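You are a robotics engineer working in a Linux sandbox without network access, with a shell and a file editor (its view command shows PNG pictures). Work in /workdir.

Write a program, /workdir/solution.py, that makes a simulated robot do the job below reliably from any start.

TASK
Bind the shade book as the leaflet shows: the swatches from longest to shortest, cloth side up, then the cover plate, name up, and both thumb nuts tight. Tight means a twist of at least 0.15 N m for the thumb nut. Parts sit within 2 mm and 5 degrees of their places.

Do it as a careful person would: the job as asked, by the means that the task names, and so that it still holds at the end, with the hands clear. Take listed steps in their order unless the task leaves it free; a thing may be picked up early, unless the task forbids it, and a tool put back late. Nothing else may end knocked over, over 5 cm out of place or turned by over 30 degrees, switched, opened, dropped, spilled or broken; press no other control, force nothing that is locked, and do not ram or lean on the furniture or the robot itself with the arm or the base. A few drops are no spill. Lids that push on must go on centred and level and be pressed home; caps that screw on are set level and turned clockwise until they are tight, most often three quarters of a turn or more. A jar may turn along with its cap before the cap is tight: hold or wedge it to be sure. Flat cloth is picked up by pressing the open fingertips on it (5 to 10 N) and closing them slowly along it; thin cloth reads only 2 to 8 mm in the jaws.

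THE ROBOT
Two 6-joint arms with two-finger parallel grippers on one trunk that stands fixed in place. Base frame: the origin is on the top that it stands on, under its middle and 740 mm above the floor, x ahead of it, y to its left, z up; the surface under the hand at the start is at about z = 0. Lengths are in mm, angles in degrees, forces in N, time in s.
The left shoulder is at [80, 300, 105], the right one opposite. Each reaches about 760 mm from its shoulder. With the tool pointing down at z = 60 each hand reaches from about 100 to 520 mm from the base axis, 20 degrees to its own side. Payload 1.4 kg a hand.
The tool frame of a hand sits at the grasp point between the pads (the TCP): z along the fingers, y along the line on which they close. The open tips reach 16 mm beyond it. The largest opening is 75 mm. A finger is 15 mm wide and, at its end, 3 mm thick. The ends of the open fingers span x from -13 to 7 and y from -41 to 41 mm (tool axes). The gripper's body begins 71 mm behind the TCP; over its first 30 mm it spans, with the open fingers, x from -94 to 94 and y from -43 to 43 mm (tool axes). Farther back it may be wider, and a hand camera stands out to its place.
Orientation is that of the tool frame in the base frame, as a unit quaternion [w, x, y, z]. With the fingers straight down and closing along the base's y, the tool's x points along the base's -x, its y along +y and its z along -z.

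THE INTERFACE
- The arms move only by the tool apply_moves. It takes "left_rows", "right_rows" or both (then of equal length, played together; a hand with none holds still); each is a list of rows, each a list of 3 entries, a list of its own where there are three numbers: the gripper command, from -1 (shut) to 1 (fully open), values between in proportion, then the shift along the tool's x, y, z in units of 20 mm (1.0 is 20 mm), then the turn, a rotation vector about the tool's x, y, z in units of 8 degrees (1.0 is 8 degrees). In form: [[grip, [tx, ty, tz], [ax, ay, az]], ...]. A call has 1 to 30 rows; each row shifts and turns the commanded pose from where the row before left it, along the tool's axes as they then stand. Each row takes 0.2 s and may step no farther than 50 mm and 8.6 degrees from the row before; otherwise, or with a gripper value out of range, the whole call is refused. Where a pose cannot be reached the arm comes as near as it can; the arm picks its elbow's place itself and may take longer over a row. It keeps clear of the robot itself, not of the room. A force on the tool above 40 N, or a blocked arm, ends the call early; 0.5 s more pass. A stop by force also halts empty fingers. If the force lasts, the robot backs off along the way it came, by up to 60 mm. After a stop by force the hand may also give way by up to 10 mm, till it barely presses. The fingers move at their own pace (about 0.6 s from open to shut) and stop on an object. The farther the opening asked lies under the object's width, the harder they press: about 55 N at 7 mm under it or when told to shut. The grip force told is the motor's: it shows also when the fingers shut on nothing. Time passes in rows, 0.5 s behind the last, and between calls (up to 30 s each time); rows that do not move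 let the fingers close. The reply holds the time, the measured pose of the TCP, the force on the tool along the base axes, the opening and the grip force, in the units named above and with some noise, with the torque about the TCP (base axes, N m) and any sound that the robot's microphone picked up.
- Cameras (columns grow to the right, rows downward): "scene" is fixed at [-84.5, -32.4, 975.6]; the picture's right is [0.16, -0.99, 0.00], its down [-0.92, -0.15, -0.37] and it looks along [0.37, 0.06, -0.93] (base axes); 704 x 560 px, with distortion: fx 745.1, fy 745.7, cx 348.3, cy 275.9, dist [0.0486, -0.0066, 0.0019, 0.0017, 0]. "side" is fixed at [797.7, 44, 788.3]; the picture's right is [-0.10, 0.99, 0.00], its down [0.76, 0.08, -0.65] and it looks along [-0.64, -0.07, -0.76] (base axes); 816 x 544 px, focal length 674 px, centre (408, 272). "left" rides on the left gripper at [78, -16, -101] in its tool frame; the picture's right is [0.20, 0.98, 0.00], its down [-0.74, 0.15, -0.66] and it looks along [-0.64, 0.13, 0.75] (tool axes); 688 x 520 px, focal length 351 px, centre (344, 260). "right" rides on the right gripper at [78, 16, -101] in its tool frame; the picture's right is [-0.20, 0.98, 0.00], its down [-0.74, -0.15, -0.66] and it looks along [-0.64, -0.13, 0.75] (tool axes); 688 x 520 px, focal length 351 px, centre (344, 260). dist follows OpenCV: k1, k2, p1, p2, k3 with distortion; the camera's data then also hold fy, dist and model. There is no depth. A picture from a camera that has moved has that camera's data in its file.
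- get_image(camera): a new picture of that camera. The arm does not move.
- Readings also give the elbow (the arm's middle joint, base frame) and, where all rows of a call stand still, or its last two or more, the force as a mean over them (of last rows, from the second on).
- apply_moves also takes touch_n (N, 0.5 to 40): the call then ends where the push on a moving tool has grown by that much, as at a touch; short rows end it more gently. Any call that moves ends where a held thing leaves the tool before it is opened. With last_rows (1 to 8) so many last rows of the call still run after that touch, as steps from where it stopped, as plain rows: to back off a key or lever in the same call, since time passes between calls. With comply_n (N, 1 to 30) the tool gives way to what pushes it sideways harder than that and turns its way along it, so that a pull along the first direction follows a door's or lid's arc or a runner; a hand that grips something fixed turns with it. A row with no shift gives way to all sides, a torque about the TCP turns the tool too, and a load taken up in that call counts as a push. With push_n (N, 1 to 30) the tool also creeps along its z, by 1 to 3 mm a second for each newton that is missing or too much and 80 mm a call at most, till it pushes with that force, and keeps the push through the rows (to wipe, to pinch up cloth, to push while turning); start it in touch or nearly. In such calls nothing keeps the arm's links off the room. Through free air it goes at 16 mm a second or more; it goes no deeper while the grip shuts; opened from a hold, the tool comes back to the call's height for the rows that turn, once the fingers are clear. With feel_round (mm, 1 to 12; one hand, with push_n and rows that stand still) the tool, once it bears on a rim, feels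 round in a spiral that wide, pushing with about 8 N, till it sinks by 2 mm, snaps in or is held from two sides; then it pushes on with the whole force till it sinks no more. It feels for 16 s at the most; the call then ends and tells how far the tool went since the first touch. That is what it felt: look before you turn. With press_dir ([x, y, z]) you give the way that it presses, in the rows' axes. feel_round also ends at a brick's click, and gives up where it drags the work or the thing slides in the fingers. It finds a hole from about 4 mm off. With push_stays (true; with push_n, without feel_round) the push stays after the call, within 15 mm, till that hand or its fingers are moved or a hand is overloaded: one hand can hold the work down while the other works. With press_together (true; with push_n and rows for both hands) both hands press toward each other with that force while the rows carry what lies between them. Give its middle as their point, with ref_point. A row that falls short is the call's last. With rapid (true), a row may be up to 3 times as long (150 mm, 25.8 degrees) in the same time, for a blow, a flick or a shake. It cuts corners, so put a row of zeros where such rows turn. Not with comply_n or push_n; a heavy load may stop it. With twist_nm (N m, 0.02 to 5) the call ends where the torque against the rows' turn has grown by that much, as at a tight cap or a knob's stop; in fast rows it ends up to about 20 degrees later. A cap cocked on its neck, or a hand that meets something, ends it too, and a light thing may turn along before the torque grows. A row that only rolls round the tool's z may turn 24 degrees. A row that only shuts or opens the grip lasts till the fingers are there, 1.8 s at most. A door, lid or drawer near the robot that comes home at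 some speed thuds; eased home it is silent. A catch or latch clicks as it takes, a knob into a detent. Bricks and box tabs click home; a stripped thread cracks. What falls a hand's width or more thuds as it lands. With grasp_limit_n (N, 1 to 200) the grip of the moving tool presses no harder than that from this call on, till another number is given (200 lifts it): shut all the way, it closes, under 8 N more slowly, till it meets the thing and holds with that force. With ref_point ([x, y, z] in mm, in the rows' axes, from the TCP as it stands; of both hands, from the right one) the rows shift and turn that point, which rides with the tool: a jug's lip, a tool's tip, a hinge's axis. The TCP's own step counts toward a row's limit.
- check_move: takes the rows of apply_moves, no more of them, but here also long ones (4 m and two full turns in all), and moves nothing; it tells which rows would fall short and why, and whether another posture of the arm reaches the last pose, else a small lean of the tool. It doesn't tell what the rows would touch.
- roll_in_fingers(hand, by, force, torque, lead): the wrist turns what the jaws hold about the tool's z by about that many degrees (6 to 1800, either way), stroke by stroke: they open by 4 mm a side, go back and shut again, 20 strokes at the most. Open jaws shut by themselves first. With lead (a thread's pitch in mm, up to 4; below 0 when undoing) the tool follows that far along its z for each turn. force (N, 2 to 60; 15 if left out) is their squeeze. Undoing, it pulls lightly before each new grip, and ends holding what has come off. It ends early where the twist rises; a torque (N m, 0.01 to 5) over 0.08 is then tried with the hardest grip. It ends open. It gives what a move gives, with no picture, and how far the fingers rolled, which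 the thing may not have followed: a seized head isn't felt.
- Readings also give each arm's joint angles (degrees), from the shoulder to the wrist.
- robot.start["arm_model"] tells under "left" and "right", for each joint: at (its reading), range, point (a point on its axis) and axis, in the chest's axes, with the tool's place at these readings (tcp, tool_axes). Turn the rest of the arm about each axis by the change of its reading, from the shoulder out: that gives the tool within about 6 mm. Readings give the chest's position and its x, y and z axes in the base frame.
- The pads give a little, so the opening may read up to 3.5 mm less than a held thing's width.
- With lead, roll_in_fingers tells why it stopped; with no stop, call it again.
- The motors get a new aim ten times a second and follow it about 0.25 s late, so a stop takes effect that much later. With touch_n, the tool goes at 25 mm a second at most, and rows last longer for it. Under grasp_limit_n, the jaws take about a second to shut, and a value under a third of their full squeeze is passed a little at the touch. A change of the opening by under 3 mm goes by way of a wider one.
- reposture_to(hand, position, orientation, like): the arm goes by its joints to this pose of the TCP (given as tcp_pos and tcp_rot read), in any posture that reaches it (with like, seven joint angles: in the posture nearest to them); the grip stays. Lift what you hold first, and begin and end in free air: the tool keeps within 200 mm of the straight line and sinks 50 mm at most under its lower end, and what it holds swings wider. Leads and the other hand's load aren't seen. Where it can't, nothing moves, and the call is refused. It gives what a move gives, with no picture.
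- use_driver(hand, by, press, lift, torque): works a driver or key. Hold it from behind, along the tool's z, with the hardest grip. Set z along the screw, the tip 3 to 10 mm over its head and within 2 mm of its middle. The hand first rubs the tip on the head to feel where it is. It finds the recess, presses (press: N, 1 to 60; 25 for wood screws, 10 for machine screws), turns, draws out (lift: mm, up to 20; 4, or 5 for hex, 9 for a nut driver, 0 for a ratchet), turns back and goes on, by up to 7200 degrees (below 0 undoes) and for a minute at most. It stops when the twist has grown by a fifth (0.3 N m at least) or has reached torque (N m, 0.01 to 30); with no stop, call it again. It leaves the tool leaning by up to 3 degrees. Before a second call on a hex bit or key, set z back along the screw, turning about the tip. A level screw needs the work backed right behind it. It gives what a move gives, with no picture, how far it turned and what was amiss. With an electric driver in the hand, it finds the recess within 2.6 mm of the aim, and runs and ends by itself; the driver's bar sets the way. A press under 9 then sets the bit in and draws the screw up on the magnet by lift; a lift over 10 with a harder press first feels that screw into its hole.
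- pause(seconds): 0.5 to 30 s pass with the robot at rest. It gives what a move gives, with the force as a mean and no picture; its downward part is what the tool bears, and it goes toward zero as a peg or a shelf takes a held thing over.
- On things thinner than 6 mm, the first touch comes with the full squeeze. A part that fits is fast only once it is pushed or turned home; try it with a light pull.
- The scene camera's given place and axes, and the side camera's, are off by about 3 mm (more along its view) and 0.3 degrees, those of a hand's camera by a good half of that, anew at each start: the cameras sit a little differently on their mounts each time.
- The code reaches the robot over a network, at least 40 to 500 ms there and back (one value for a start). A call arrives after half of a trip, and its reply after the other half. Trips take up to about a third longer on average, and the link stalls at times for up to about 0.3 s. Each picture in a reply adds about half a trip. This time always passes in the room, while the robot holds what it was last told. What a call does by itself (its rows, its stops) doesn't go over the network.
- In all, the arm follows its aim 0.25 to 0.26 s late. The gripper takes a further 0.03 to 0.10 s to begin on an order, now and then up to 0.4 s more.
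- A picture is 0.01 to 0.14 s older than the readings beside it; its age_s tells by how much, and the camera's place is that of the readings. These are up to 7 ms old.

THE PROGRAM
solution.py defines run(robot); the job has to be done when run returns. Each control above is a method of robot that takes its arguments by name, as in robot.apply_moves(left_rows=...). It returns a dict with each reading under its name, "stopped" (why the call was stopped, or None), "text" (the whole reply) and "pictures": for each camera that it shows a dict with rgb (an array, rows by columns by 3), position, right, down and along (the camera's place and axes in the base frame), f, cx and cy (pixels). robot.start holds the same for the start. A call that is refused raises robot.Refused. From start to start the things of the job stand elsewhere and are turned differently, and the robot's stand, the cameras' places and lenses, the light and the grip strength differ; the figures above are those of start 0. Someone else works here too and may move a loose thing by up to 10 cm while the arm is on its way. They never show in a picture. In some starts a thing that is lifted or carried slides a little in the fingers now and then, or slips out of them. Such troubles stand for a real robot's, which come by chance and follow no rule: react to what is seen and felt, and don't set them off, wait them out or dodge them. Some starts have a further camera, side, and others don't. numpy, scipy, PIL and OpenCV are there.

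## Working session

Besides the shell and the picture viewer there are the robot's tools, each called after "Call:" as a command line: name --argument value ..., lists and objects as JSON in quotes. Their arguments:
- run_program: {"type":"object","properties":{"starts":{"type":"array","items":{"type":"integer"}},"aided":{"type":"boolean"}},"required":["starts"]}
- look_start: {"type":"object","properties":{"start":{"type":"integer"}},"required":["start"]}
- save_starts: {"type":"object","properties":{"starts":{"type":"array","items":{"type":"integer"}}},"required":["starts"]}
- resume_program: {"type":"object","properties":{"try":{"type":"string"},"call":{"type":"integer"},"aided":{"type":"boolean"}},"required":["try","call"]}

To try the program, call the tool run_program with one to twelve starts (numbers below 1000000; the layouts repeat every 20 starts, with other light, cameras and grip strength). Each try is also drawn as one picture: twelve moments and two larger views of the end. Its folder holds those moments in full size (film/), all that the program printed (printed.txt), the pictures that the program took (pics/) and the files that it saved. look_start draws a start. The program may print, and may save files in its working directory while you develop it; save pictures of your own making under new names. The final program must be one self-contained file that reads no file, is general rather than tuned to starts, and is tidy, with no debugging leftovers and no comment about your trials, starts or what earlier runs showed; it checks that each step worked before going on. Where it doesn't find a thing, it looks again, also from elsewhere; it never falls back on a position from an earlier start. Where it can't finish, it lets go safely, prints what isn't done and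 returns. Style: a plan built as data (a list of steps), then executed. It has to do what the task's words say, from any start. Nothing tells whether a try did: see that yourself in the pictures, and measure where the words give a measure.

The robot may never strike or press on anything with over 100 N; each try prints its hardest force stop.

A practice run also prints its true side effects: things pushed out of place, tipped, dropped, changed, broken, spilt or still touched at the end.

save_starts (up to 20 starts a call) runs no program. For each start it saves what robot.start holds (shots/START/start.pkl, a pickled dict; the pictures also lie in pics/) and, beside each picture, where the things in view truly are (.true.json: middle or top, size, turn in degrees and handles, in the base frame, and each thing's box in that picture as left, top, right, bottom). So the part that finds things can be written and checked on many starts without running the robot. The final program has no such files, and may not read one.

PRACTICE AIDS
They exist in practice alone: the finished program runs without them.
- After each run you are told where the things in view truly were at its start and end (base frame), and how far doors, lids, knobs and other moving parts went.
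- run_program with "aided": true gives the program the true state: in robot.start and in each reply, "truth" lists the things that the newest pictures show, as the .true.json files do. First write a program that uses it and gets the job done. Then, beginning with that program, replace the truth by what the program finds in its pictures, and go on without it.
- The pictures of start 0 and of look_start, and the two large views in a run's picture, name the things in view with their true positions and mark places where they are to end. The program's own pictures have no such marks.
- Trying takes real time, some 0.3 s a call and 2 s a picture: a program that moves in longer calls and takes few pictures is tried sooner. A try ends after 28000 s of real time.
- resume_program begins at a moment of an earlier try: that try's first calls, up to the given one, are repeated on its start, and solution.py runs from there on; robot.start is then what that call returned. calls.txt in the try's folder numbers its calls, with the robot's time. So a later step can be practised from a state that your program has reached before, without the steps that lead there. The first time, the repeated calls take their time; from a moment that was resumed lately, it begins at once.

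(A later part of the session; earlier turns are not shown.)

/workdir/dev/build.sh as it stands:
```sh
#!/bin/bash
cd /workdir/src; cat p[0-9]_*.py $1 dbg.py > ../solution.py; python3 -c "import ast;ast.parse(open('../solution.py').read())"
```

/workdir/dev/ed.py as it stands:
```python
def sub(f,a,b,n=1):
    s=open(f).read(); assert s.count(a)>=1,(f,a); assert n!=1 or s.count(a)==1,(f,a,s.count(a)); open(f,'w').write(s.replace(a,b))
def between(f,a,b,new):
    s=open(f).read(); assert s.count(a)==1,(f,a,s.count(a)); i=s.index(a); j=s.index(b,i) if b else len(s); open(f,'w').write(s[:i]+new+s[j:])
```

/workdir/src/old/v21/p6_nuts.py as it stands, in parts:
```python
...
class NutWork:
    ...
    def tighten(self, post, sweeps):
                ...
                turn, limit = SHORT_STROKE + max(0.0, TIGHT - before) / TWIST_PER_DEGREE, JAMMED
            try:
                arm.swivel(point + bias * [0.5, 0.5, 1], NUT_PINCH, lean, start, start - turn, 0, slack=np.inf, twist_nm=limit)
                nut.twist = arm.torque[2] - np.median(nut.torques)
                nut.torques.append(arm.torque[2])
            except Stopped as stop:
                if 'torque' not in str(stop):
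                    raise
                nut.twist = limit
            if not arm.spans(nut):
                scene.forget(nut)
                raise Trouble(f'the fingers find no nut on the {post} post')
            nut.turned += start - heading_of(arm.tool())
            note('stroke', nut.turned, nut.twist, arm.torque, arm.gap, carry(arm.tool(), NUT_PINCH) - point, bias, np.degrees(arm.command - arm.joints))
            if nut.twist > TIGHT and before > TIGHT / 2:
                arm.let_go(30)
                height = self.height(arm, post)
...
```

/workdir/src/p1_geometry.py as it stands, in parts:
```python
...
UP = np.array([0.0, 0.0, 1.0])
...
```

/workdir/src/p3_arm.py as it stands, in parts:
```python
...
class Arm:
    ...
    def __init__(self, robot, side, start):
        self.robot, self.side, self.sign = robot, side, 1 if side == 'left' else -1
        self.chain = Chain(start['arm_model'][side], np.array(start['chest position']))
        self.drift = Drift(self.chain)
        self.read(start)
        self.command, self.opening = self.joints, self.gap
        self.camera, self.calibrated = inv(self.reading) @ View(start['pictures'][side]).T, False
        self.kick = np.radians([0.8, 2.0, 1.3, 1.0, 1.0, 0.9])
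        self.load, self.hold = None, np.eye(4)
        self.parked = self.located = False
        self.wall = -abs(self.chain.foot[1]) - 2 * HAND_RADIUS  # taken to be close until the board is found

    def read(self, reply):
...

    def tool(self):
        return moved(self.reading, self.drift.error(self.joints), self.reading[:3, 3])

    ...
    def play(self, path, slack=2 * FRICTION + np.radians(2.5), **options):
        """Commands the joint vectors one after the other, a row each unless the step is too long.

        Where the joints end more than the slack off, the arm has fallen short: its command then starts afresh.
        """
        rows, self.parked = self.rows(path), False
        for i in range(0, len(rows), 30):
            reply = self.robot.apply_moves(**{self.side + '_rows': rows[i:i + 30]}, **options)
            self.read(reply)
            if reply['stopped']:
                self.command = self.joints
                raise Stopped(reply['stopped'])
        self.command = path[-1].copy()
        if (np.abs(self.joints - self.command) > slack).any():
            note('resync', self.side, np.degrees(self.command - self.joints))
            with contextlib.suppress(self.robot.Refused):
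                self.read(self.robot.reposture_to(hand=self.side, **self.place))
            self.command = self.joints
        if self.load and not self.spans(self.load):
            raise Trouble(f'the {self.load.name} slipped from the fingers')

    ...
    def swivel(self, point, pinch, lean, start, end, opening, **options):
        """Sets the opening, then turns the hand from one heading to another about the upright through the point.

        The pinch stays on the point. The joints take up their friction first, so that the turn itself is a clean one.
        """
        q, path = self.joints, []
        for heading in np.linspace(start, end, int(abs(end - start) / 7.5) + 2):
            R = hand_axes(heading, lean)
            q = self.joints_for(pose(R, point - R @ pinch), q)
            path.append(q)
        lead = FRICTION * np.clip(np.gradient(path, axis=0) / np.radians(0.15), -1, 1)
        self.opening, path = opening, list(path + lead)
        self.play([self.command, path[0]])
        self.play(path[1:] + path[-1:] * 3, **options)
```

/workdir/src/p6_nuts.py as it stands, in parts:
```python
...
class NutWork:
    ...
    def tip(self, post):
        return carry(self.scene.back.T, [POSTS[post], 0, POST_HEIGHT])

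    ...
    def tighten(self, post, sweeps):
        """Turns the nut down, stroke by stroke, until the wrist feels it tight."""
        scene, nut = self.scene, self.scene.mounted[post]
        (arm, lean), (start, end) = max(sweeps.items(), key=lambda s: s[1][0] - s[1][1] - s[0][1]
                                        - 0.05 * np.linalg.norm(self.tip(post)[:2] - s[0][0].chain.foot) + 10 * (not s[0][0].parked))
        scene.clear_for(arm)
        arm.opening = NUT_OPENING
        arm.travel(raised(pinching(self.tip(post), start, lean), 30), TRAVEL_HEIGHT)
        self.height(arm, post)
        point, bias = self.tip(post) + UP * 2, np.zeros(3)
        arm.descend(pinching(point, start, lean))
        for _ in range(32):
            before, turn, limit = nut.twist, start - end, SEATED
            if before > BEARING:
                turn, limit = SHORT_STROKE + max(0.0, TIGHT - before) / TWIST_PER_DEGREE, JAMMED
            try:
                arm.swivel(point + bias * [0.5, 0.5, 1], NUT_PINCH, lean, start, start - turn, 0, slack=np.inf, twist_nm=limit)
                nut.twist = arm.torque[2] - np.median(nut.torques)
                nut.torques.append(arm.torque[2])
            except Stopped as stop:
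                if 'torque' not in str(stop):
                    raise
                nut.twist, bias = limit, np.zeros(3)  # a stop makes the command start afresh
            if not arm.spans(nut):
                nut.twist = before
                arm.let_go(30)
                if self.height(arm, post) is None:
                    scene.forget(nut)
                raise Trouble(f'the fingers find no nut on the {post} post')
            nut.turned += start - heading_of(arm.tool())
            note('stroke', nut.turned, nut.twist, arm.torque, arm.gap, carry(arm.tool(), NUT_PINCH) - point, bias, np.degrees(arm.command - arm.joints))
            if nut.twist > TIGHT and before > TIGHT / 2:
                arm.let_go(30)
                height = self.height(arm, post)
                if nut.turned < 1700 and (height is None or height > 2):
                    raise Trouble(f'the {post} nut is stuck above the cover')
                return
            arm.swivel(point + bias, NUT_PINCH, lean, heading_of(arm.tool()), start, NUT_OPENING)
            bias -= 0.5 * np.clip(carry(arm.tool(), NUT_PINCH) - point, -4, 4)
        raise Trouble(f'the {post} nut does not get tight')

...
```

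```bash
cd /workdir/runs; grep -v "CHECK " 026_start120/out.txt | grep -B3 -A5 "^\[440|" | cut -c1-200; echo; for d in 021_* 026_*; do grep -v "CHECK " $d/out.txt | awk -v d=$d '/stroke/{if(r){print d, prev; print "   ",r; print "   ",$0; r=""} prev=$0; ins=1; next} /resync/&&ins{r=$0; next} {ins=0; r=""}' | cut -c1-190; done
```

```text
[431|p62|778s] stroke 1319.91 0.02 [0.18 0.13 0.11] 22.5 [-0.12  1.01 -0.68] [ 2.44 -1.57  2.06] [ 0.18 -0.    1.07 -0.43  1.7   0.61]
[435|p62|790s] stroke 1440.04 -0.01 [ 0.17 -0.04  0.08] 23.4 [1.6  1.15 0.51] [ 1.64 -2.    1.77] [ 0.1  -0.66  2.6  -1.31  1.3   0.52]
[439|p62|803s] stroke 1559.78 0.01 [ 0.21 -0.06  0.1 ] 23.8 [0.79 1.54 1.02] [ 1.08 -2.11  1.26] [ 0.22 -0.56  2.39 -1.19  1.6   0.94]
[440|p62|805s] resync right [-0.06 -3.33  4.49 -3.21 -0.15 -0.86]
[444|p62|817s] stroke 1679.61 -0.06 [0.14 0.18 0.04] 22.2 [-0.89  0.46 -1.76] [ 1.95 -1.5   2.2 ] [ 0.11  0.85 -0.69  0.78  1.7   0.83]
[448|p62|829s] stroke 1799.36 0.0 [ 0.13 -0.04  0.09] 23.5 [-0.86  0.34  0.54] [ 1.34 -1.17  1.83] [ 0.05  0.71 -0.04  0.17  1.41  0.87]
[452|p62|841s] stroke 1919.32 0.02 [0.14 0.12 0.11] 23.5 [ 1.41 -1.07  0.57] [ 1.92 -0.89  1.38] [ 0.23  1.   -0.28  0.53  1.1   0.86]
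[456|p62|854s] stroke 2039.52 -0.03 [ 0.17 -0.11  0.06] 22.1 [ 2.46 -1.2   0.57] [ 2.51 -1.    1.07] [ 0.4   0.54  0.62 -0.12  1.2   0.83]
[460|p62|868s] stroke 2158.32 0.15 [0.16 0.03 0.24] 23.3 [ 2.22 -1.2  -0.53] [ 2.54 -1.15  1.35] [ 0.3   0.84 -0.34  0.84  1.3   2.02]

026_start120 [439|p62|803s] stroke 1559.78 0.01 [ 0.21 -0.06  0.1 ] 23.8 [0.79 1.54 1.02] [ 1.08 -2.11  1.26] [ 0.22 -0.56  2.39 -1.19  1.6   0.94]
    [440|p62|805s] resync right [-0.06 -3.33  4.49 -3.21 -0.15 -0.86]
    [444|p62|817s] stroke 1679.61 -0.06 [0.14 0.18 0.04] 22.2 [-0.89  0.46 -1.76] [ 1.95 -1.5   2.2 ] [ 0.11  0.85 -0.69  0.78  1.7   0.83]
```

```bash
cd /workdir/src; PYTHONPATH=../dev python3 - <<'E'
from ed import *
f='p3_arm.py'
sub(f,"""        self.read(start)
        self.command, self.opening = self.joints, self.gap
""","""        self.read(start)
        self.restart()
        self.opening = self.gap
""")
sub(f,"""    def tool(self):
""","""    def restart(self):
        \"\"\"Notes that the command starts afresh from the measured pose: no bias is needed to make up for its creep.\"\"\"
        self.command, self.bias = self.joints, np.zeros(3)

    def tool(self):
""")
sub(f,"""                self.command = self.joints
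                raise Stopped""","""                self.restart()
                raise Stopped""")
sub(f,"""hand=self.side, **self.place))
            self.command = self.joints
""","""hand=self.side, **self.place))
            self.restart()
""")
sub(f,"        self.play([self.command, path[0]])\n","        self.play([self.command, path[0]], np.inf)\n")
f='p6_nuts.py'
sub(f,"point, bias = self.tip(post) + UP * 2, np.zeros(3)","point, arm.bias = self.tip(post) + UP * 2, np.zeros(3)")
sub(f,"point + bias * [0.5","point + arm.bias * [0.5")
sub(f,"nut.twist, bias = limit, np.zeros(3)  # a stop makes the command start afresh","nut.twist = limit")
sub(f,"- point, bias, np","- point, arm.bias, np")
sub(f,"arm.swivel(point + bias, NUT","arm.swivel(point + arm.bias, NUT")
sub(f,"            bias -= 0.5","            arm.bias -= 0.5")
E
grep -n "bias" p*.py | cut -c1-170; cat ../dev/d1.py ../dev/d2.py ../dev/r1.py
```

```text
p3_arm.py:79:        """Notes that the command starts afresh from the measured pose: no bias is needed to make up for its creep."""
p3_arm.py:80:        self.command, self.bias = self.joints, np.zeros(3)
p6_nuts.py:293:        point, arm.bias = self.tip(post) + UP * 2, np.zeros(3)
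p6_nuts.py:300:                arm.swivel(point + arm.bias * [0.5, 0.5, 1], NUT_PINCH, lean, start, start - turn, 0, slack=np.inf, twist_nm=limit)
p6_nuts.py:314:            note('stroke', nut.turned, nut.twist, arm.torque, arm.gap, carry(arm.tool(), NUT_PINCH) - point, arm.bias, np.degrees(arm.command - arm.joints)
p6_nuts.py:321:            arm.swivel(point + arm.bias, NUT_PINCH, lean, heading_of(arm.tool()), start, NUT_OPENING)
p6_nuts.py:322:            arm.bias -= 0.5 * np.clip(carry(arm.tool(), NUT_PINCH) - point, -4, 4)


_thread=Scene.thread; _DROPPED=set(); _RNG=[None]
def _thread2(self,arm,meet,span,sunk):
    if isinstance(arm.load,Plate) and arm.load.name not in _DROPPED:
        _DROPPED.add(arm.load.name); r=_RNG[0]
        T=raised(meet,16)@inv(arm.hold); way=arm.way_to(T,TRAVEL_HEIGHT+4)
        if r.random()<0.15:
            arm.settle(T,way); way=[arm.command]; k=1
        else: k=int(r.integers(2,len(way)+1))
        path=(way+[way[-1]]*3)[:k+2]
        rows=arm.rows(path); 
        for row in rows[-3:]: row[0]=0.75
        for i in range(0,len(rows),30):
            rep=arm.robot.apply_moves(**{arm.side+'_rows':rows[i:i+30]}); arm.read(rep)
            if rep['stopped']: break
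        arm.command=arm.joints if rep['stopped'] else path[-1]
        note('DROP',arm.load.name,k,len(way),arm.tool()[:3,3])
        load,arm.load=arm.load,None
        arm.set_opening(0); arm.load=load
        if arm.spans(load): return _thread(self,arm,meet,span,sunk)
        raise Trouble('dropped on purpose')
    return _thread(self,arm,meet,span,sunk)
Scene.thread=_thread2
def run(robot):
    _RNG[0]=np.random.default_rng(int(abs(robot.start['right_tcp_pos'][2]*1000+robot.start['left_tcp_pos'][0]*10)))
    job=Job(robot); fails=0
    for step in PLAN[:9]:
        if not job.attempt(*step):
            print('FAILED',step); note('FAILED',step); fails+=1
            if fails>1: break
        checkpoint(job,step)
    job.stand_clear(); job.scene.overview()


_thread=Scene.thread; _DROPPED=set(); _RNG=[None]
def _thread2(self,arm,meet,span,sunk):
    if isinstance(arm.load,Plate) and arm.load.name not in _DROPPED:
        _DROPPED.add(arm.load.name); r=_RNG[0]
        T=raised(meet,16)@inv(arm.hold); way=arm.way_to(T,TRAVEL_HEIGHT+4)
        side=np.sign(RISERS[arm.load.name][1]); T=pose(t=(r.uniform(-20,15),side*r.uniform(28,60),r.uniform(5,25)))@T
        arm.travel(T,TRAVEL_HEIGHT+4); way=path=[arm.command]*3; k=0
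        rows=arm.rows(path)
        for row in rows[-3:]: row[0]=0.75
        for i in range(0,len(rows),30):
            rep=arm.robot.apply_moves(**{arm.side+'_rows':rows[i:i+30]}); arm.read(rep)
            if rep['stopped']: break
        arm.command=arm.joints if rep['stopped'] else path[-1]
        note('DROP',arm.load.name,k,len(way),arm.tool()[:3,3])
        load,arm.load=arm.load,None
        arm.set_opening(0); arm.load=load
        if arm.spans(load): return _thread(self,arm,meet,span,sunk)
        raise Trouble('dropped on purpose')
    return _thread(self,arm,meet,span,sunk)
Scene.thread=_thread2
def run(robot):
    _RNG[0]=np.random.default_rng(int(abs(robot.start['right_tcp_pos'][2]*1000+robot.start['left_tcp_pos'][0]*10)))
    job=Job(robot); fails=0
    for step in PLAN[:9]:
        if not job.attempt(*step):
            print('FAILED',step); note('FAILED',step); fails+=1
            if fails>1: break
        checkpoint(job,step)
    job.stand_clear(); job.scene.overview()

RESUME={}
def run(robot):
    import glob,pickle
    path=open('/workdir/dev/resume.txt').read().split()[0]
    job=restore(robot,path); sc=job.scene
    for a in sc.arms: a.read(robot.r.start)
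    for i,step in enumerate(PLAN[1:]):
        if step[0]=='bind' and sc.plates[step[1]] in sc.stack: continue
        if step[0]=='fasten' and step[1] in sc.mounted and sc.mounted[step[1]].twist>=TIGHT: continue
        if not job.attempt(*step): print('Not done',step); break
        checkpoint(job,step)
    job.stand_clear()
```

```bash
cd /workdir/dev; sed -i 's/meet,span,sunk)/meet,span,sunk,holds)/g; s/T=raised(meet,16)@inv(arm.hold)/T=raised(self.back.T@meet,16)@inv(arm.hold)/' d1.py d2.py; ./build.sh ../dev/d1.py
```

```text
(no output)
```

Call:
run_program --starts '[124,125,126,127,128,129]'

```text
start 124: the program ran to its end; ended at 687 s after 353 calls; force stops 0; side effects: none; picture: runs/027_start124/film.png
truly, at the start (base frame, mm): blue swatch middle [337.0, -210.0, 22.0], turned -90.0 degrees; red swatch middle [348.0, 260.0, 22.0], turned -90.0 degrees; green swatch middle [359.0, 80.0, 22.0], turned -90.0 degrees; black swatch middle [405.0, 170.0, 22.0], turned -90.0 degrees; yellow swatch middle [416.0, -120.0, 22.0], turned -90.0 degrees; pink swatch middle [256.0, -120.0, 22.0], turned -90.0 degrees; teal swatch middle [247.0, 170.0, 22.0], turned -90.0 degrees; cover plate middle [424.0, -300.0, 22.0], turned -90.0 degrees; thumb nut middle [182.0, -365.0, 7.0], turned -58.0 degrees; thumb nut middle [279.0, -370.0, 7.0], turned -141.0 degrees; shade book back middle [335.0, -20.0, 34.0], turned -90.0 degrees; shade book board middle [340.0, -20.0, 10.0], turned -90.0 degrees; shade book leaflet middle [623.0, -19.0, 133.0], turned -90.0 degrees
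truly, at the end (base frame, mm): blue swatch middle [337.0, -21.0, 24.0], turned -90.0 degrees; red swatch middle [348.0, -20.0, 27.0], turned -90.0 degrees; green swatch middle [359.0, -19.0, 30.0], turned -90.0 degrees; black swatch middle [370.0, -20.0, 33.0], turned -90.0 degrees; yellow swatch middle [381.0, -19.0, 36.0], turned -91.0 degrees; pink swatch middle [392.0, -20.0, 39.0], turned -90.0 degrees; teal swatch middle [403.0, -20.0, 42.0], turned -90.0 degrees; cover plate middle [414.0, -20.0, 46.0], turned -90.0 degrees; thumb nut middle [182.0, -365.0, 7.0], turned -58.0 degrees; thumb nut middle [279.0, -370.0, 7.0], turned -141.0 degrees
bind blue - dropped on purpose
bind red - dropped on purpose
bind red - the fingers missed the red plate
bind red - the fingers missed the red plate
bind green - dropped on purpose
bind black - dropped on purpose
bind yellow - dropped on purpose
bind pink - dropped on purpose
bind teal - dropped on purpose
bind cover - dropped on purpose

start 125: the program ran to its end; ended at 2992 s after 1207 calls; force stops 0; side effects: none; picture: runs/027_start125/film.png
truly, at the start (base frame, mm): blue swatch middle [337.0, -110.0, 22.0], turned -90.0 degrees; red swatch middle [348.0, 360.0, 22.0], turned -90.0 degrees; green swatch middle [359.0, 180.0, 22.0], turned -90.0 degrees; black swatch middle [405.0, 270.0, 22.0], turned -90.0 degrees; yellow swatch middle [416.0, -20.0, 22.0], turned -90.0 degrees; pink swatch middle [256.0, -20.0, 22.0], turned -90.0 degrees; teal swatch middle [247.0, 270.0, 22.0], turned -90.0 degrees; cover plate middle [424.0, -200.0, 22.0], turned -90.0 degrees; thumb nut middle [161.0, -198.0, 7.0], turned 123.0 degrees; thumb nut middle [158.0, -257.0, 7.0], turned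 -28.0 degrees; shade book back middle [335.0, 80.0, 34.0], turned -90.0 degrees; shade book board middle [340.0, 80.0, 10.0], turned -90.0 degrees; shade book leaflet middle [615.0, 80.0, 133.0], turned -90.0 degrees
truly, at the end (base frame, mm): blue swatch middle [339.0, -111.0, 24.0], turned -90.0 degrees; red swatch middle [350.0, 81.0, 25.0], turned -90.0 degrees; green swatch middle [361.0, 82.0, 28.0], turned -90.0 degrees; black swatch middle [372.0, 81.0, 31.0], turned -90.0 degrees; yellow swatch middle [398.0, -111.0, 18.0], turned -89.0 degrees; pink swatch middle [257.0, -19.0, 22.0], turned -90.0 degrees; teal swatch middle [248.0, 270.0, 22.0], turned -90.0 degrees; cover plate middle [425.0, -200.0, 22.0], turned -90.0 degrees; thumb nut middle [161.0, -198.0, 7.0], turned 123.0 degrees; thumb nut middle [158.0, -257.0, 7.0], turned -28.0 degrees; shade book back middle [337.0, 81.0, 34.0], turned -90.0 degrees; shade book board middle [341.0, 80.0, 10.0], turned -90.0 degrees
bind blue - dropped on purpose
bind blue - the fingers missed the blue plate
bind blue - the blue does not go on
bind blue - the blue does not go on
bind blue - the blue does not go on
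bind blue - the blue does not go on
bind blue - the blue does not go on
bind blue - the blue does not go on
FAILED ('bind', 'blue')
bind red - dropped on purpose
bind green - dropped on purpose
bind black - dropped on purpose
bind yellow - the yellow plate is not where it was
bind yellow - the yellow plate is not in sight
bind yellow - the yellow plate is not in sight
bind yellow - the yellow plate is not in sight
bind yellow - the yellow plate is not in sight
bind yellow - the yellow plate is not in sight
bind yellow - the yellow plate is not in sight
bind yellow - the yellow plate is not in sight
FAILED ('bind', 'yellow')

start 126: the program ran to its end; ended at 660 s after 366 calls; force stops 0; side effects: none; picture: runs/027_start126/film.png
truly, at the start (base frame, mm): blue swatch middle [337.0, -210.0, 22.0], turned -90.0 degrees; red swatch middle [348.0, 260.0, 22.0], turned -90.0 degrees; green swatch middle [359.0, 80.0, 22.0], turned -90.0 degrees; black swatch middle [405.0, 170.0, 22.0], turned -90.0 degrees; yellow swatch middle [416.0, -120.0, 22.0], turned -90.0 degrees; pink swatch middle [256.0, -120.0, 22.0], turned -90.0 degrees; teal swatch middle [247.0, 170.0, 22.0], turned -90.0 degrees; cover plate middle [424.0, -300.0, 22.0], turned -90.0 degrees; thumb nut middle [208.0, -395.0, 7.0], turned -106.0 degrees; thumb nut middle [154.0, -143.0, 7.0], turned 4.0 degrees; shade book back middle [335.0, -20.0, 34.0], turned -90.0 degrees; shade book board middle [340.0, -20.0, 10.0], turned -90.0 degrees; shade book leaflet middle [615.0, -20.0, 133.0], turned -90.0 degrees
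truly, at the end (base frame, mm): blue swatch middle [336.0, -19.0, 24.0], turned -91.0 degrees; red swatch middle [348.0, -20.0, 27.0], turned -90.0 degrees; green swatch middle [358.0, -20.0, 30.0], turned -90.0 degrees; black swatch middle [369.0, -20.0, 33.0], turned -90.0 degrees; yellow swatch middle [381.0, -20.0, 36.0], turned -90.0 degrees; pink swatch middle [392.0, -20.0, 39.0], turned -90.0 degrees; teal swatch middle [403.0, -20.0, 42.0], turned -90.0 degrees; cover plate middle [413.0, -20.0, 46.0], turned -90.0 degrees; thumb nut middle [208.0, -395.0, 7.0], turned -106.0 degrees; thumb nut middle [154.0, -143.0, 7.0], turned 4.0 degrees
bind blue - dropped on purpose
bind red - dropped on purpose
bind red - the fingers missed the red plate
bind green - dropped on purpose
bind black - dropped on purpose
bind black - the black plate does not lie in its place
bind yellow - dropped on purpose
bind pink - dropped on purpose
bind teal - dropped on purpose
bind cover - dropped on purpose

start 127: the program ran to its end; ended at 1529 s after 740 calls; force stops 0; side effects: none; picture: runs/027_start127/film.png
truly, at the start (base frame, mm): blue swatch middle [337.0, -160.0, 22.0], turned -90.0 degrees; red swatch middle [348.0, 310.0, 22.0], turned -90.0 degrees; green swatch middle [359.0, 130.0, 22.0], turned -90.0 degrees; black swatch middle [405.0, 220.0, 22.0], turned -90.0 degrees; yellow swatch middle [416.0, -70.0, 22.0], turned -90.0 degrees; pink swatch middle [256.0, -70.0, 22.0], turned -90.0 degrees; teal swatch middle [247.0, 220.0, 22.0], turned -90.0 degrees; cover plate middle [424.0, -250.0, 22.0], turned -90.0 degrees; thumb nut middle [164.0, -6.0, 12.0], turned 89.0 degrees; thumb nut middle [211.0, -223.0, 18.0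], turned 87.0 degrees; shade book back middle [335.0, 30.0, 34.0], turned -90.0 degrees; shade book board middle [340.0, 30.0, 10.0], turned -90.0 degrees; shade book leaflet middle [616.0, 34.0, 133.0], turned -90.0 degrees
truly, at the end (base frame, mm): blue swatch middle [336.0, 29.0, 24.0], turned -90.0 degrees; red swatch middle [347.0, 29.0, 27.0], turned -90.0 degrees; green swatch middle [358.0, 29.0, 30.0], turned -90.0 degrees; black swatch middle [369.0, 30.0, 33.0], turned -90.0 degrees; yellow swatch middle [380.0, 29.0, 36.0], turned -90.0 degrees; pink swatch middle [391.0, 30.0, 39.0], turned -91.0 degrees; teal swatch middle [402.0, 30.0, 42.0], turned -90.0 degrees; cover plate middle [416.0, -16.0, 31.0], turned -90.0 degrees; thumb nut middle [164.0, -6.0, 12.0], turned 89.0 degrees; thumb nut middle [211.0, -223.0, 18.0], turned 87.0 degrees; shade book back middle [334.0, 29.0, 34.0], turned -90.0 degrees; shade book board middle [340.0, 30.0, 10.0], turned -90.0 degrees
bind blue - dropped on purpose
bind red - dropped on purpose
bind green - dropped on purpose
bind black - dropped on purpose
bind black - stopped in row 9 (left hand): the held thing left the tool; the commanded pose is now the measured one
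bind yellow - dropped on purpose
bind pink - dropped on purpose
bind teal - dropped on purpose
bind cover - dropped on purpose
bind cover - no hand can get at the cover plate
bind cover - no hand can get at the cover plate
bind cover - no hand can get at the cover plate
bind cover - no hand can get at the cover plate
bind cover - no hand can get at the cover plate
bind cover - no hand can get at the cover plate
bind cover - no hand can get at the cover plate
FAILED ('bind', 'cover')

start 128: the program ran to its end; ended at 2158 s after 924 calls; force stops 0; side effects: none; picture: runs/027_start128/film.png
truly, at the start (base frame, mm): blue swatch middle [337.0, -110.0, 22.0], turned -90.0 degrees; red swatch middle [348.0, 360.0, 22.0], turned -90.0 degrees; green swatch middle [359.0, 180.0, 22.0], turned -90.0 degrees; black swatch middle [405.0, 270.0, 22.0], turned -90.0 degrees; yellow swatch middle [416.0, -20.0, 22.0], turned -90.0 degrees; pink swatch middle [256.0, -20.0, 22.0], turned -90.0 degrees; teal swatch middle [247.0, 270.0, 22.0], turned -90.0 degrees; cover plate middle [424.0, -200.0, 22.0], turned -90.0 degrees; thumb nut middle [258.0, -219.0, 18.0], turned 36.0 degrees; thumb nut middle [317.0, -268.0, 7.0], turned 34.0 degrees; shade book back middle [335.0, 80.0, 34.0], turned -90.0 degrees; shade book board middle [340.0, 80.0, 10.0], turned -90.0 degrees; shade book leaflet middle [615.0, 80.0, 133.0], turned -90.0 degrees
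truly, at the end (base frame, mm): blue swatch middle [337.0, 80.0, 24.0], turned -90.0 degrees; red swatch middle [347.0, 80.0, 27.0], turned -89.0 degrees; green swatch middle [365.0, 155.0, 19.0], turned 90.0 degrees; black swatch middle [369.0, 80.0, 30.0], turned -89.0 degrees; yellow swatch middle [380.0, 81.0, 33.0], turned -90.0 degrees; pink swatch middle [391.0, 81.0, 36.0], turned -90.0 degrees; teal swatch middle [403.0, 81.0, 39.0], turned -90.0 degrees; cover plate middle [413.0, 81.0, 43.0], turned -91.0 degrees; thumb nut middle [258.0, -220.0, 18.0], turned 36.0 degrees; thumb nut middle [317.0, -268.0, 7.0], turned 34.0 degrees; shade book back middle [335.0, 81.0, 34.0], turned -90.0 degrees; shade book board middle [340.0, 80.0, 10.0], turned -90.0 degrees
bind blue - dropped on purpose
bind red - dropped on purpose
bind green - dropped on purpose
bind green - the fingers missed the green plate
bind green - the green plate is not in sight
bind green - the green plate is not in sight
bind green - the green plate is not in sight
bind green - the green plate is not in sight
bind green - the green plate is not in sight
bind green - the green plate is not in sight
FAILED ('bind', 'green')
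bind black - dropped on purpose
bind yellow - dropped on purpose
bind pink - dropped on purpose
bind teal - dropped on purpose
bind teal - the fingers missed the teal plate
bind cover - dropped on purpose

start 129: the program ran to its end; ended at 1120 s after 593 calls; force stops 0; side effects: none; picture: runs/027_start129/film.png
truly, at the start (base frame, mm): blue swatch middle [337.0, -210.0, 22.0], turned -90.0 degrees; red swatch middle [348.0, 260.0, 22.0], turned -90.0 degrees; green swatch middle [359.0, 80.0, 22.0], turned -90.0 degrees; black swatch middle [405.0, 170.0, 22.0], turned -90.0 degrees; yellow swatch middle [416.0, -120.0, 22.0], turned -90.0 degrees; pink swatch middle [256.0, -120.0, 22.0], turned -90.0 degrees; teal swatch middle [247.0, 170.0, 22.0], turned -90.0 degrees; cover plate middle [424.0, -300.0, 22.0], turned -90.0 degrees; thumb nut middle [165.0, -54.0, 7.0], turned 68.0 degrees; thumb nut middle [273.0, -385.0, 7.0], turned 94.0 degrees; shade book back middle [335.0, -20.0, 34.0], turned -90.0 degrees; shade book board middle [340.0, -20.0, 10.0], turned -90.0 degrees; shade book leaflet middle [613.0, -18.0, 133.0], turned -90.0 degrees
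truly, at the end (base frame, mm): blue swatch middle [337.0, -22.0, 24.0], turned -89.0 degrees; red swatch middle [348.0, -22.0, 27.0], turned -89.0 degrees; green swatch middle [359.0, -22.0, 30.0], turned -89.0 degrees; black swatch middle [369.0, -22.0, 33.0], turned -90.0 degrees; yellow swatch middle [381.0, -22.0, 36.0], turned -89.0 degrees; pink swatch middle [392.0, -22.0, 39.0], turned -90.0 degrees; teal swatch middle [403.0, -22.0, 42.0], turned -90.0 degrees; cover plate middle [414.0, -21.0, 46.0], turned -90.0 degrees; thumb nut middle [165.0, -54.0, 7.0], turned 68.0 degrees; thumb nut middle [273.0, -385.0, 7.0], turned 94.0 degrees
bind blue - dropped on purpose
bind red - dropped on purpose
bind green - dropped on purpose
bind black - dropped on purpose
bind yellow - dropped on purpose
bind pink - dropped on purpose
bind teal - dropped on purpose
bind teal - the fingers missed the teal plate
bind teal - the fingers missed the teal plate
bind teal - the teal plate does not come to lie where a hand can take it to the posts
bind cover - dropped on purpose
```

```bash
cd /workdir/runs/027_start125; grep -v "CHECK " out.txt | head -90 | cut -c1-220
```

```text
[3|p0|6s] survey 0.77 [336.63  83.96  11.  ] 0.39
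[3|p0|6s] CHECKPOINT 3 ('survey',)
[3|p0|6s] grasp 13.0 right -32.0 26 [-32.     0.     9.25] 75.0 True tilt 0.0
[6|p1|18s]   look r  [ 375.6 -103.7   83.1] d [-2.7  3.1 -1.4] [-1.8 -0.7  1. ] sd [0.16 0.09 0.09] boa63/63 blu129/133 yel99/100 cov49/49
[9|p2|24s]   look r  [ 378.  -106.2   57.1] d [-0.2  0.3  0.1] [ 0. -0.  0.] sd [0.12 0.06 0.08] boa53/53 blu137/140 yel91/92 cov29/29
[10|p2|27s] closing [-1.2   0.71 -2.02]
[12|p2|32s] DROP blue 9 14 [385.52  68.82 108.17]
[13|p2|34s] TROUBLE bind ('blue',) dropped on purpose
[16|p2|43s] CHECKPOINT 16 clear
[17|p3|43s] spot blue [431.28 -25.71  26.32] [-1.49  0.38  2.05] 2
[17|p3|43s] review yellow 0.46 [ 0.23  0.19  0.   -0.   -0.   -0.  ]
[20|p4|57s]   look r  [360.5 -41.5 101.8] d [-0.2 -0.8  1. ] [-0.2 -0.1 -0.1] sd [0.28 0.24 0.28] boa67/69 pos18/25 red18/19 gre36/36 bla3/19 pin12/12
[20|p4|57s] inspect 0.93 [430.29 -26.68  27.13] [0.26 0.4  2.2 ]
[20|p4|57s] grasp 90.98 right -54.0 0 [-54.    0.    8.7] 75.0 False tilt 0.48
[23|p5|66s]   look r  [377.  -28.9  62.5] d [ 1.5 -0.6  2.2] [-0.  -0.4 -0.3] sd [0.13 0.33 0.21] boa25/25 pos22/25 cov43/43
[23|p5|66s] hover [ 3.46  3.27 -0.01] 27.5 [0.05 0.12 0.12]
[26|p6|72s]   look r  [378.6 -27.4  58.4] d [ 0.4 -0.4  0.1] [-0.  -0.  -0.1] sd [0.17 0.4  0.2 ] boa17/17 pos17/25 cov40/41
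[26|p6|72s] hover [0.67 1.45 0.01] 23.26 [ 1.81 -2.67 -0.04]
[31|p7|79s]   look r  [379.4 -26.   58.3] d [-0.   0.2 -0. ] [ 0.1 -0.  -0.1] sd [0.15 0.36 0.19] boa17/17 pos24/25 cov40/41
[31|p7|79s] hover [ 0.27 -0.32  0.01] 23.52 [ 2.22 -2.72 -0.02]
[34|p7|86s] easing 9 [-0.37  1.2  -1.32] 65.0
[35|p7|87s] easing 5 [-0.63  2.62 -1.57] 60.8
[36|p7|89s] easing 2 [-0.2   3.91 -1.39] 58.1
[36|p7|89s] closing [-0.2   3.91 -1.39]
[38|p7|96s] TROUBLE bind ('blue',) the fingers missed the blue plate
[39|p7|102s] CHECKPOINT 39 clear
[40|p8|102s] spot blue [434.27 -12.96  26.21] [ 0.24 -0.28  7.46] -1
[40|p8|102s] review yellow 0.2 [ 1.22  0.97  0.    0.   -0.   -0.  ]
[40|p8|102s] review pink 0.5 [ 0.16  0.19  0.    0.   -0.   -0.  ]
[43|p9|118s]   look r  [365.3 -33.5  99.8] d [-0.2 -0.7 -0.4] [-0.2  0.  -0.2] sd [0.36 0.3  0.29] boa69/70 pos23/25 red22/25 gre45/45 bla3/22
[43|p9|118s] inspect 0.94 [433.14 -13.94  27.41] [-0.07  0.25  7.49]
[43|p9|118s] grasp 58.03 right -8.0 14 [-8.    0.    9.17] 75.0 False tilt 0.26
[46|p10|127s]   look r  [424.8 -14.9  62.6] d [-0.3  0.   0.1] [-0.  -0.2 -0. ] sd [0.15 0.32 0.19] boa64/65 pos33/35
[46|p10|127s] hover [ 4.25  2.78 -0.17] 27.17 [-0.19  0.22  0.26]
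[49|p11|133s]   look r  [427.1 -12.8  57.6] d [-0.3  0.  -0.4] [-0. -0.  0.] sd [0.15 0.3  0.18] boa62/64 pos33/33
[49|p11|133s] hover [ 1.11  0.1  -0.03] 22.39 [ 1.59 -1.97  0.11]
[54|p11|142s] easing 9 [-1.57  0.24 -3.93] 65.0
[55|p11|144s] easing 5 [-1.4   0.01 -3.92] 60.7
[56|p11|145s] easing 2 [-1.46  0.33 -3.93] 58.0
[56|p11|145s] closing [-1.46  0.33 -3.93]
[60|p12|150s]   look r  [424.5 -15.1  97.4] d [ 0.2 -0.3  0. ] [ 0.1 -0.2 -0.1] sd [0.13 0.33 0.21] boa77/82 pos48/50 cov24/24 held 0.85 [-8.7  0.1  5.7] 13.3 gap 55.9
[63|p13|158s]   look r  [ 402.2 -105.1   50.7] d [0.2 0.6 0.1] [ 0.2 -0.  -0. ] sd [0.52 0.53 0.43] boa28/28 cov37/37 held 0.83 [-8.6  0.1  5.7] 13.1 gap 56.1
[67|p13|164s] put back [-1.19  1.77  1.58] [-0.26  0.41  0.8 ]
[69|p13|167s] grasp 13.04 right -32.0 26 [-32.     0.     9.25] 75.0 True tilt 0.0
[72|p14|176s]   look r  [ 377.3 -105.2   55.1] d [-0.2  0.1 -0.5] [-0.   0.1  0. ] sd [0.67 0.59 0.42] boa47/54 cov29/29
[74|p14|179s] closing [ 0.37  0.46 -1.48]
[76|p14|188s] resync right [-0.1  -1.12  1.52 -0.64 -0.08  0.05]
[80|p15|194s]   look r  [376.2  82.2  73.6] d [-1.4  0.2 -2.2] [-0.4 -0.   0.2] sd [0.28 0.19 0.26] boa65/72 gre111/112 bla26/28 held 0.85 [-31.4   0.1   6.4] 25.4 gap 55.1
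[80|p15|194s] book [0. 0. 0.] 0.0
[80|p15|194s] hover [3.38 2.74 0.02] 7.95 [-0.84  0.47 -0.03]
[88|p16|205s]   look r  [379.9  85.2  73.9] d [ 0.1 -0.1 -0.3] [-0.1 -0.  -0. ] sd [0.28 0.18 0.26] boa63/70 gre110/111 bla29/33 held 0.85 [-31.4   0.1   6.4] 25.4 gap 55.1
[88|p16|205s] book [0. 0. 0.] 0.0
[88|p16|205s] hover [-0.32 -0.34 -0.03] 8.8 [-0.14 -0.42  0.06]
[91|p16|212s] in [0.59 0.57 5.93] [-0.33 -0.06  0.29]
[92|p16|216s] in [0.96 1.03 6.01] [-0.59 -0.06  0.46]
[93|p16|220s] in [1.46 1.13 6.34] [-0.75 -0.05  0.65]
[96|p17|226s]   look r  [378.5  83.4  76.9] d [-0.5  0.2 -0.2] [-0.1 -0.1  0.1] sd [0.26 0.18 0.25] boa64/71 gre110/111 bla31/32 held 0.83 [-31.5   0.2   6.4] 25.5 gap 55.1
[96|p17|226s] book [0. 0. 0.] 0.0
[96|p17|226s] hover [ 1.14  1.56 -0.04] 11.19 [-0.48  0.54  0.12]
[100|p18|231s]   look r  [379.2  85.1  77. ] d [-0.5  0.5 -0.2] [-0.  0.  0.] sd [0.23 0.17 0.22] boa61/70 gre109/111 bla38/39 held 0.84 [-31.5   0.2   6.4] 25.5 gap 55.1
[100|p18|231s] book [0. 0. 0.] 0.0
[100|p18|231s] hover [ 0.45 -0.25 -0.06] 11.42 [0.01 0.45 0.15]
[102|p18|236s] in [0.1  0.48 5.49] [-0.66  0.81  0.49]
[103|p18|240s] in [0.66 0.9  5.63] [-0.79  0.81  0.57]
[104|p18|245s] in [0.78 1.26 5.69] [-0.81  0.71  0.68]
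[107|p19|250s]   look r  [378.7  83.2  74.2] d [ 0.1 -0.3 -0.4] [-0.  0. -0.] sd [0.25 0.17 0.22] boa62/71 gre109/110 bla27/28 held 0.85 [-31.4   0.1   6.4] 25.5 gap 55.3
[107|p19|250s] book [0. 0. 0.] 0.0
[107|p19|250s] hover [ 0.9   1.76 -0.01] 8.43 [-0.8   0.75  0.04]
[116|p20|263s]   look r  [378.7  84.9  74.8] d [-0.6  0.7  0.4] [-0.  -0.   0.1] sd [0.25 0.17 0.24] boa64/70 gre110/112 bla33/33 held 0.85 [-31.5   0.2   6.4] 25.5 gap 55.3
[116|p20|263s] book [0. 0. 0.] 0.0
[116|p20|263s] hover [ 0.97 -0.06  0.  ] 8.8 [-0.13  1.11  0.02]
[119|p20|269s] in [-0.38  0.64  5.63] [-0.74  1.34  0.6 ]
[120|p20|274s] in [0.03 0.89 5.53] [-0.76  1.35  0.71]
[121|p20|278s] in [0.75 1.09 5.6 ] [-0.76  1.24  0.71]
[124|p21|283s]   look r  [379.   81.4  78.9] d [ 0.4 -0.8 -0.2] [-0.   0.  -0.1] sd [0.25 0.18 0.24] boa66/74 gre108/109 bla24/27 held 0.86 [-31.5   0.2   6.4] 25.5 gap 55.3
[124|p21|283s] book [0. 0. 0.] 0.0
[124|p21|283s] hover [0.7  3.83 0.1 ] 13.27 [-0.52  0.39 -0.2 ]
[130|p22|292s]   look r  [378.6  85.5  78.4] d [-0.9  0.8 -0.3] [-0.  -0.   0.2] sd [0.24 0.18 0.23] boa63/71 gre111/112 bla39/40 held 0.87 [-31.5   0.2   6.4] 25.5 gap 55.3
[130|p22|292s] book [0. 0. 0.] 0.0
[130|p22|292s] hover [ 1.06 -0.68 -0.11] 12.52 [0.6  0.9  0.27]
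[135|p23|299s]   look r  [379.6  85.   78.5] d [-0.3  0.1 -0.1] [-0.1 -0.   0.1] sd [0.23 0.17 0.22] boa64/72 gre111/112 bla39/39 held 0.87 [-31.5   0.2   6.4] 25.6 gap 55.3
[135|p23|299s] book [0. 0. 0.] 0.0
[135|p23|299s] hover [0.12 0.06 0.07] 12.71 [ 0.58  0.66 -0.14]
[136|p23|303s] in [-0.25 -0.06  5.23] [-0.02  1.24  0.33]
[137|p23|307s] in [0.3  0.24 5.15] [-0.31  1.25  0.6 ]
[138|p23|312s] in [0.73 0.87 5.52] [-0.2   1.14  0.63]
[139|p23|315s] TROUBLE bind ('blue',) the blue does not go on
[142|p24|318s]   look r  [378.5  79.1  96. ] d [ 0.5 -0.1  0.1] [-0.  -0.  -0.1] sd [0.25 0.22 0.29] boa74/79 gre108/109 bla26/31 held 0.87 [-31.5   0.2   6.5] 25.5 gap 55.3
[145|p25|326s]   look r  [ 378.5 -108.7   51.2] d [-0.3 -0.1 -0.3] [-0.   0.1  0. ] sd [0.68 0.58 0.41] boa28/34 cov27/31 held 0.87 [-31.3   0.2   6.4] 25.5 gap 55.3
[150|p25|334s] put back [-2.4  -4.46  1.68] [-0.82  0.99  0.38]
```

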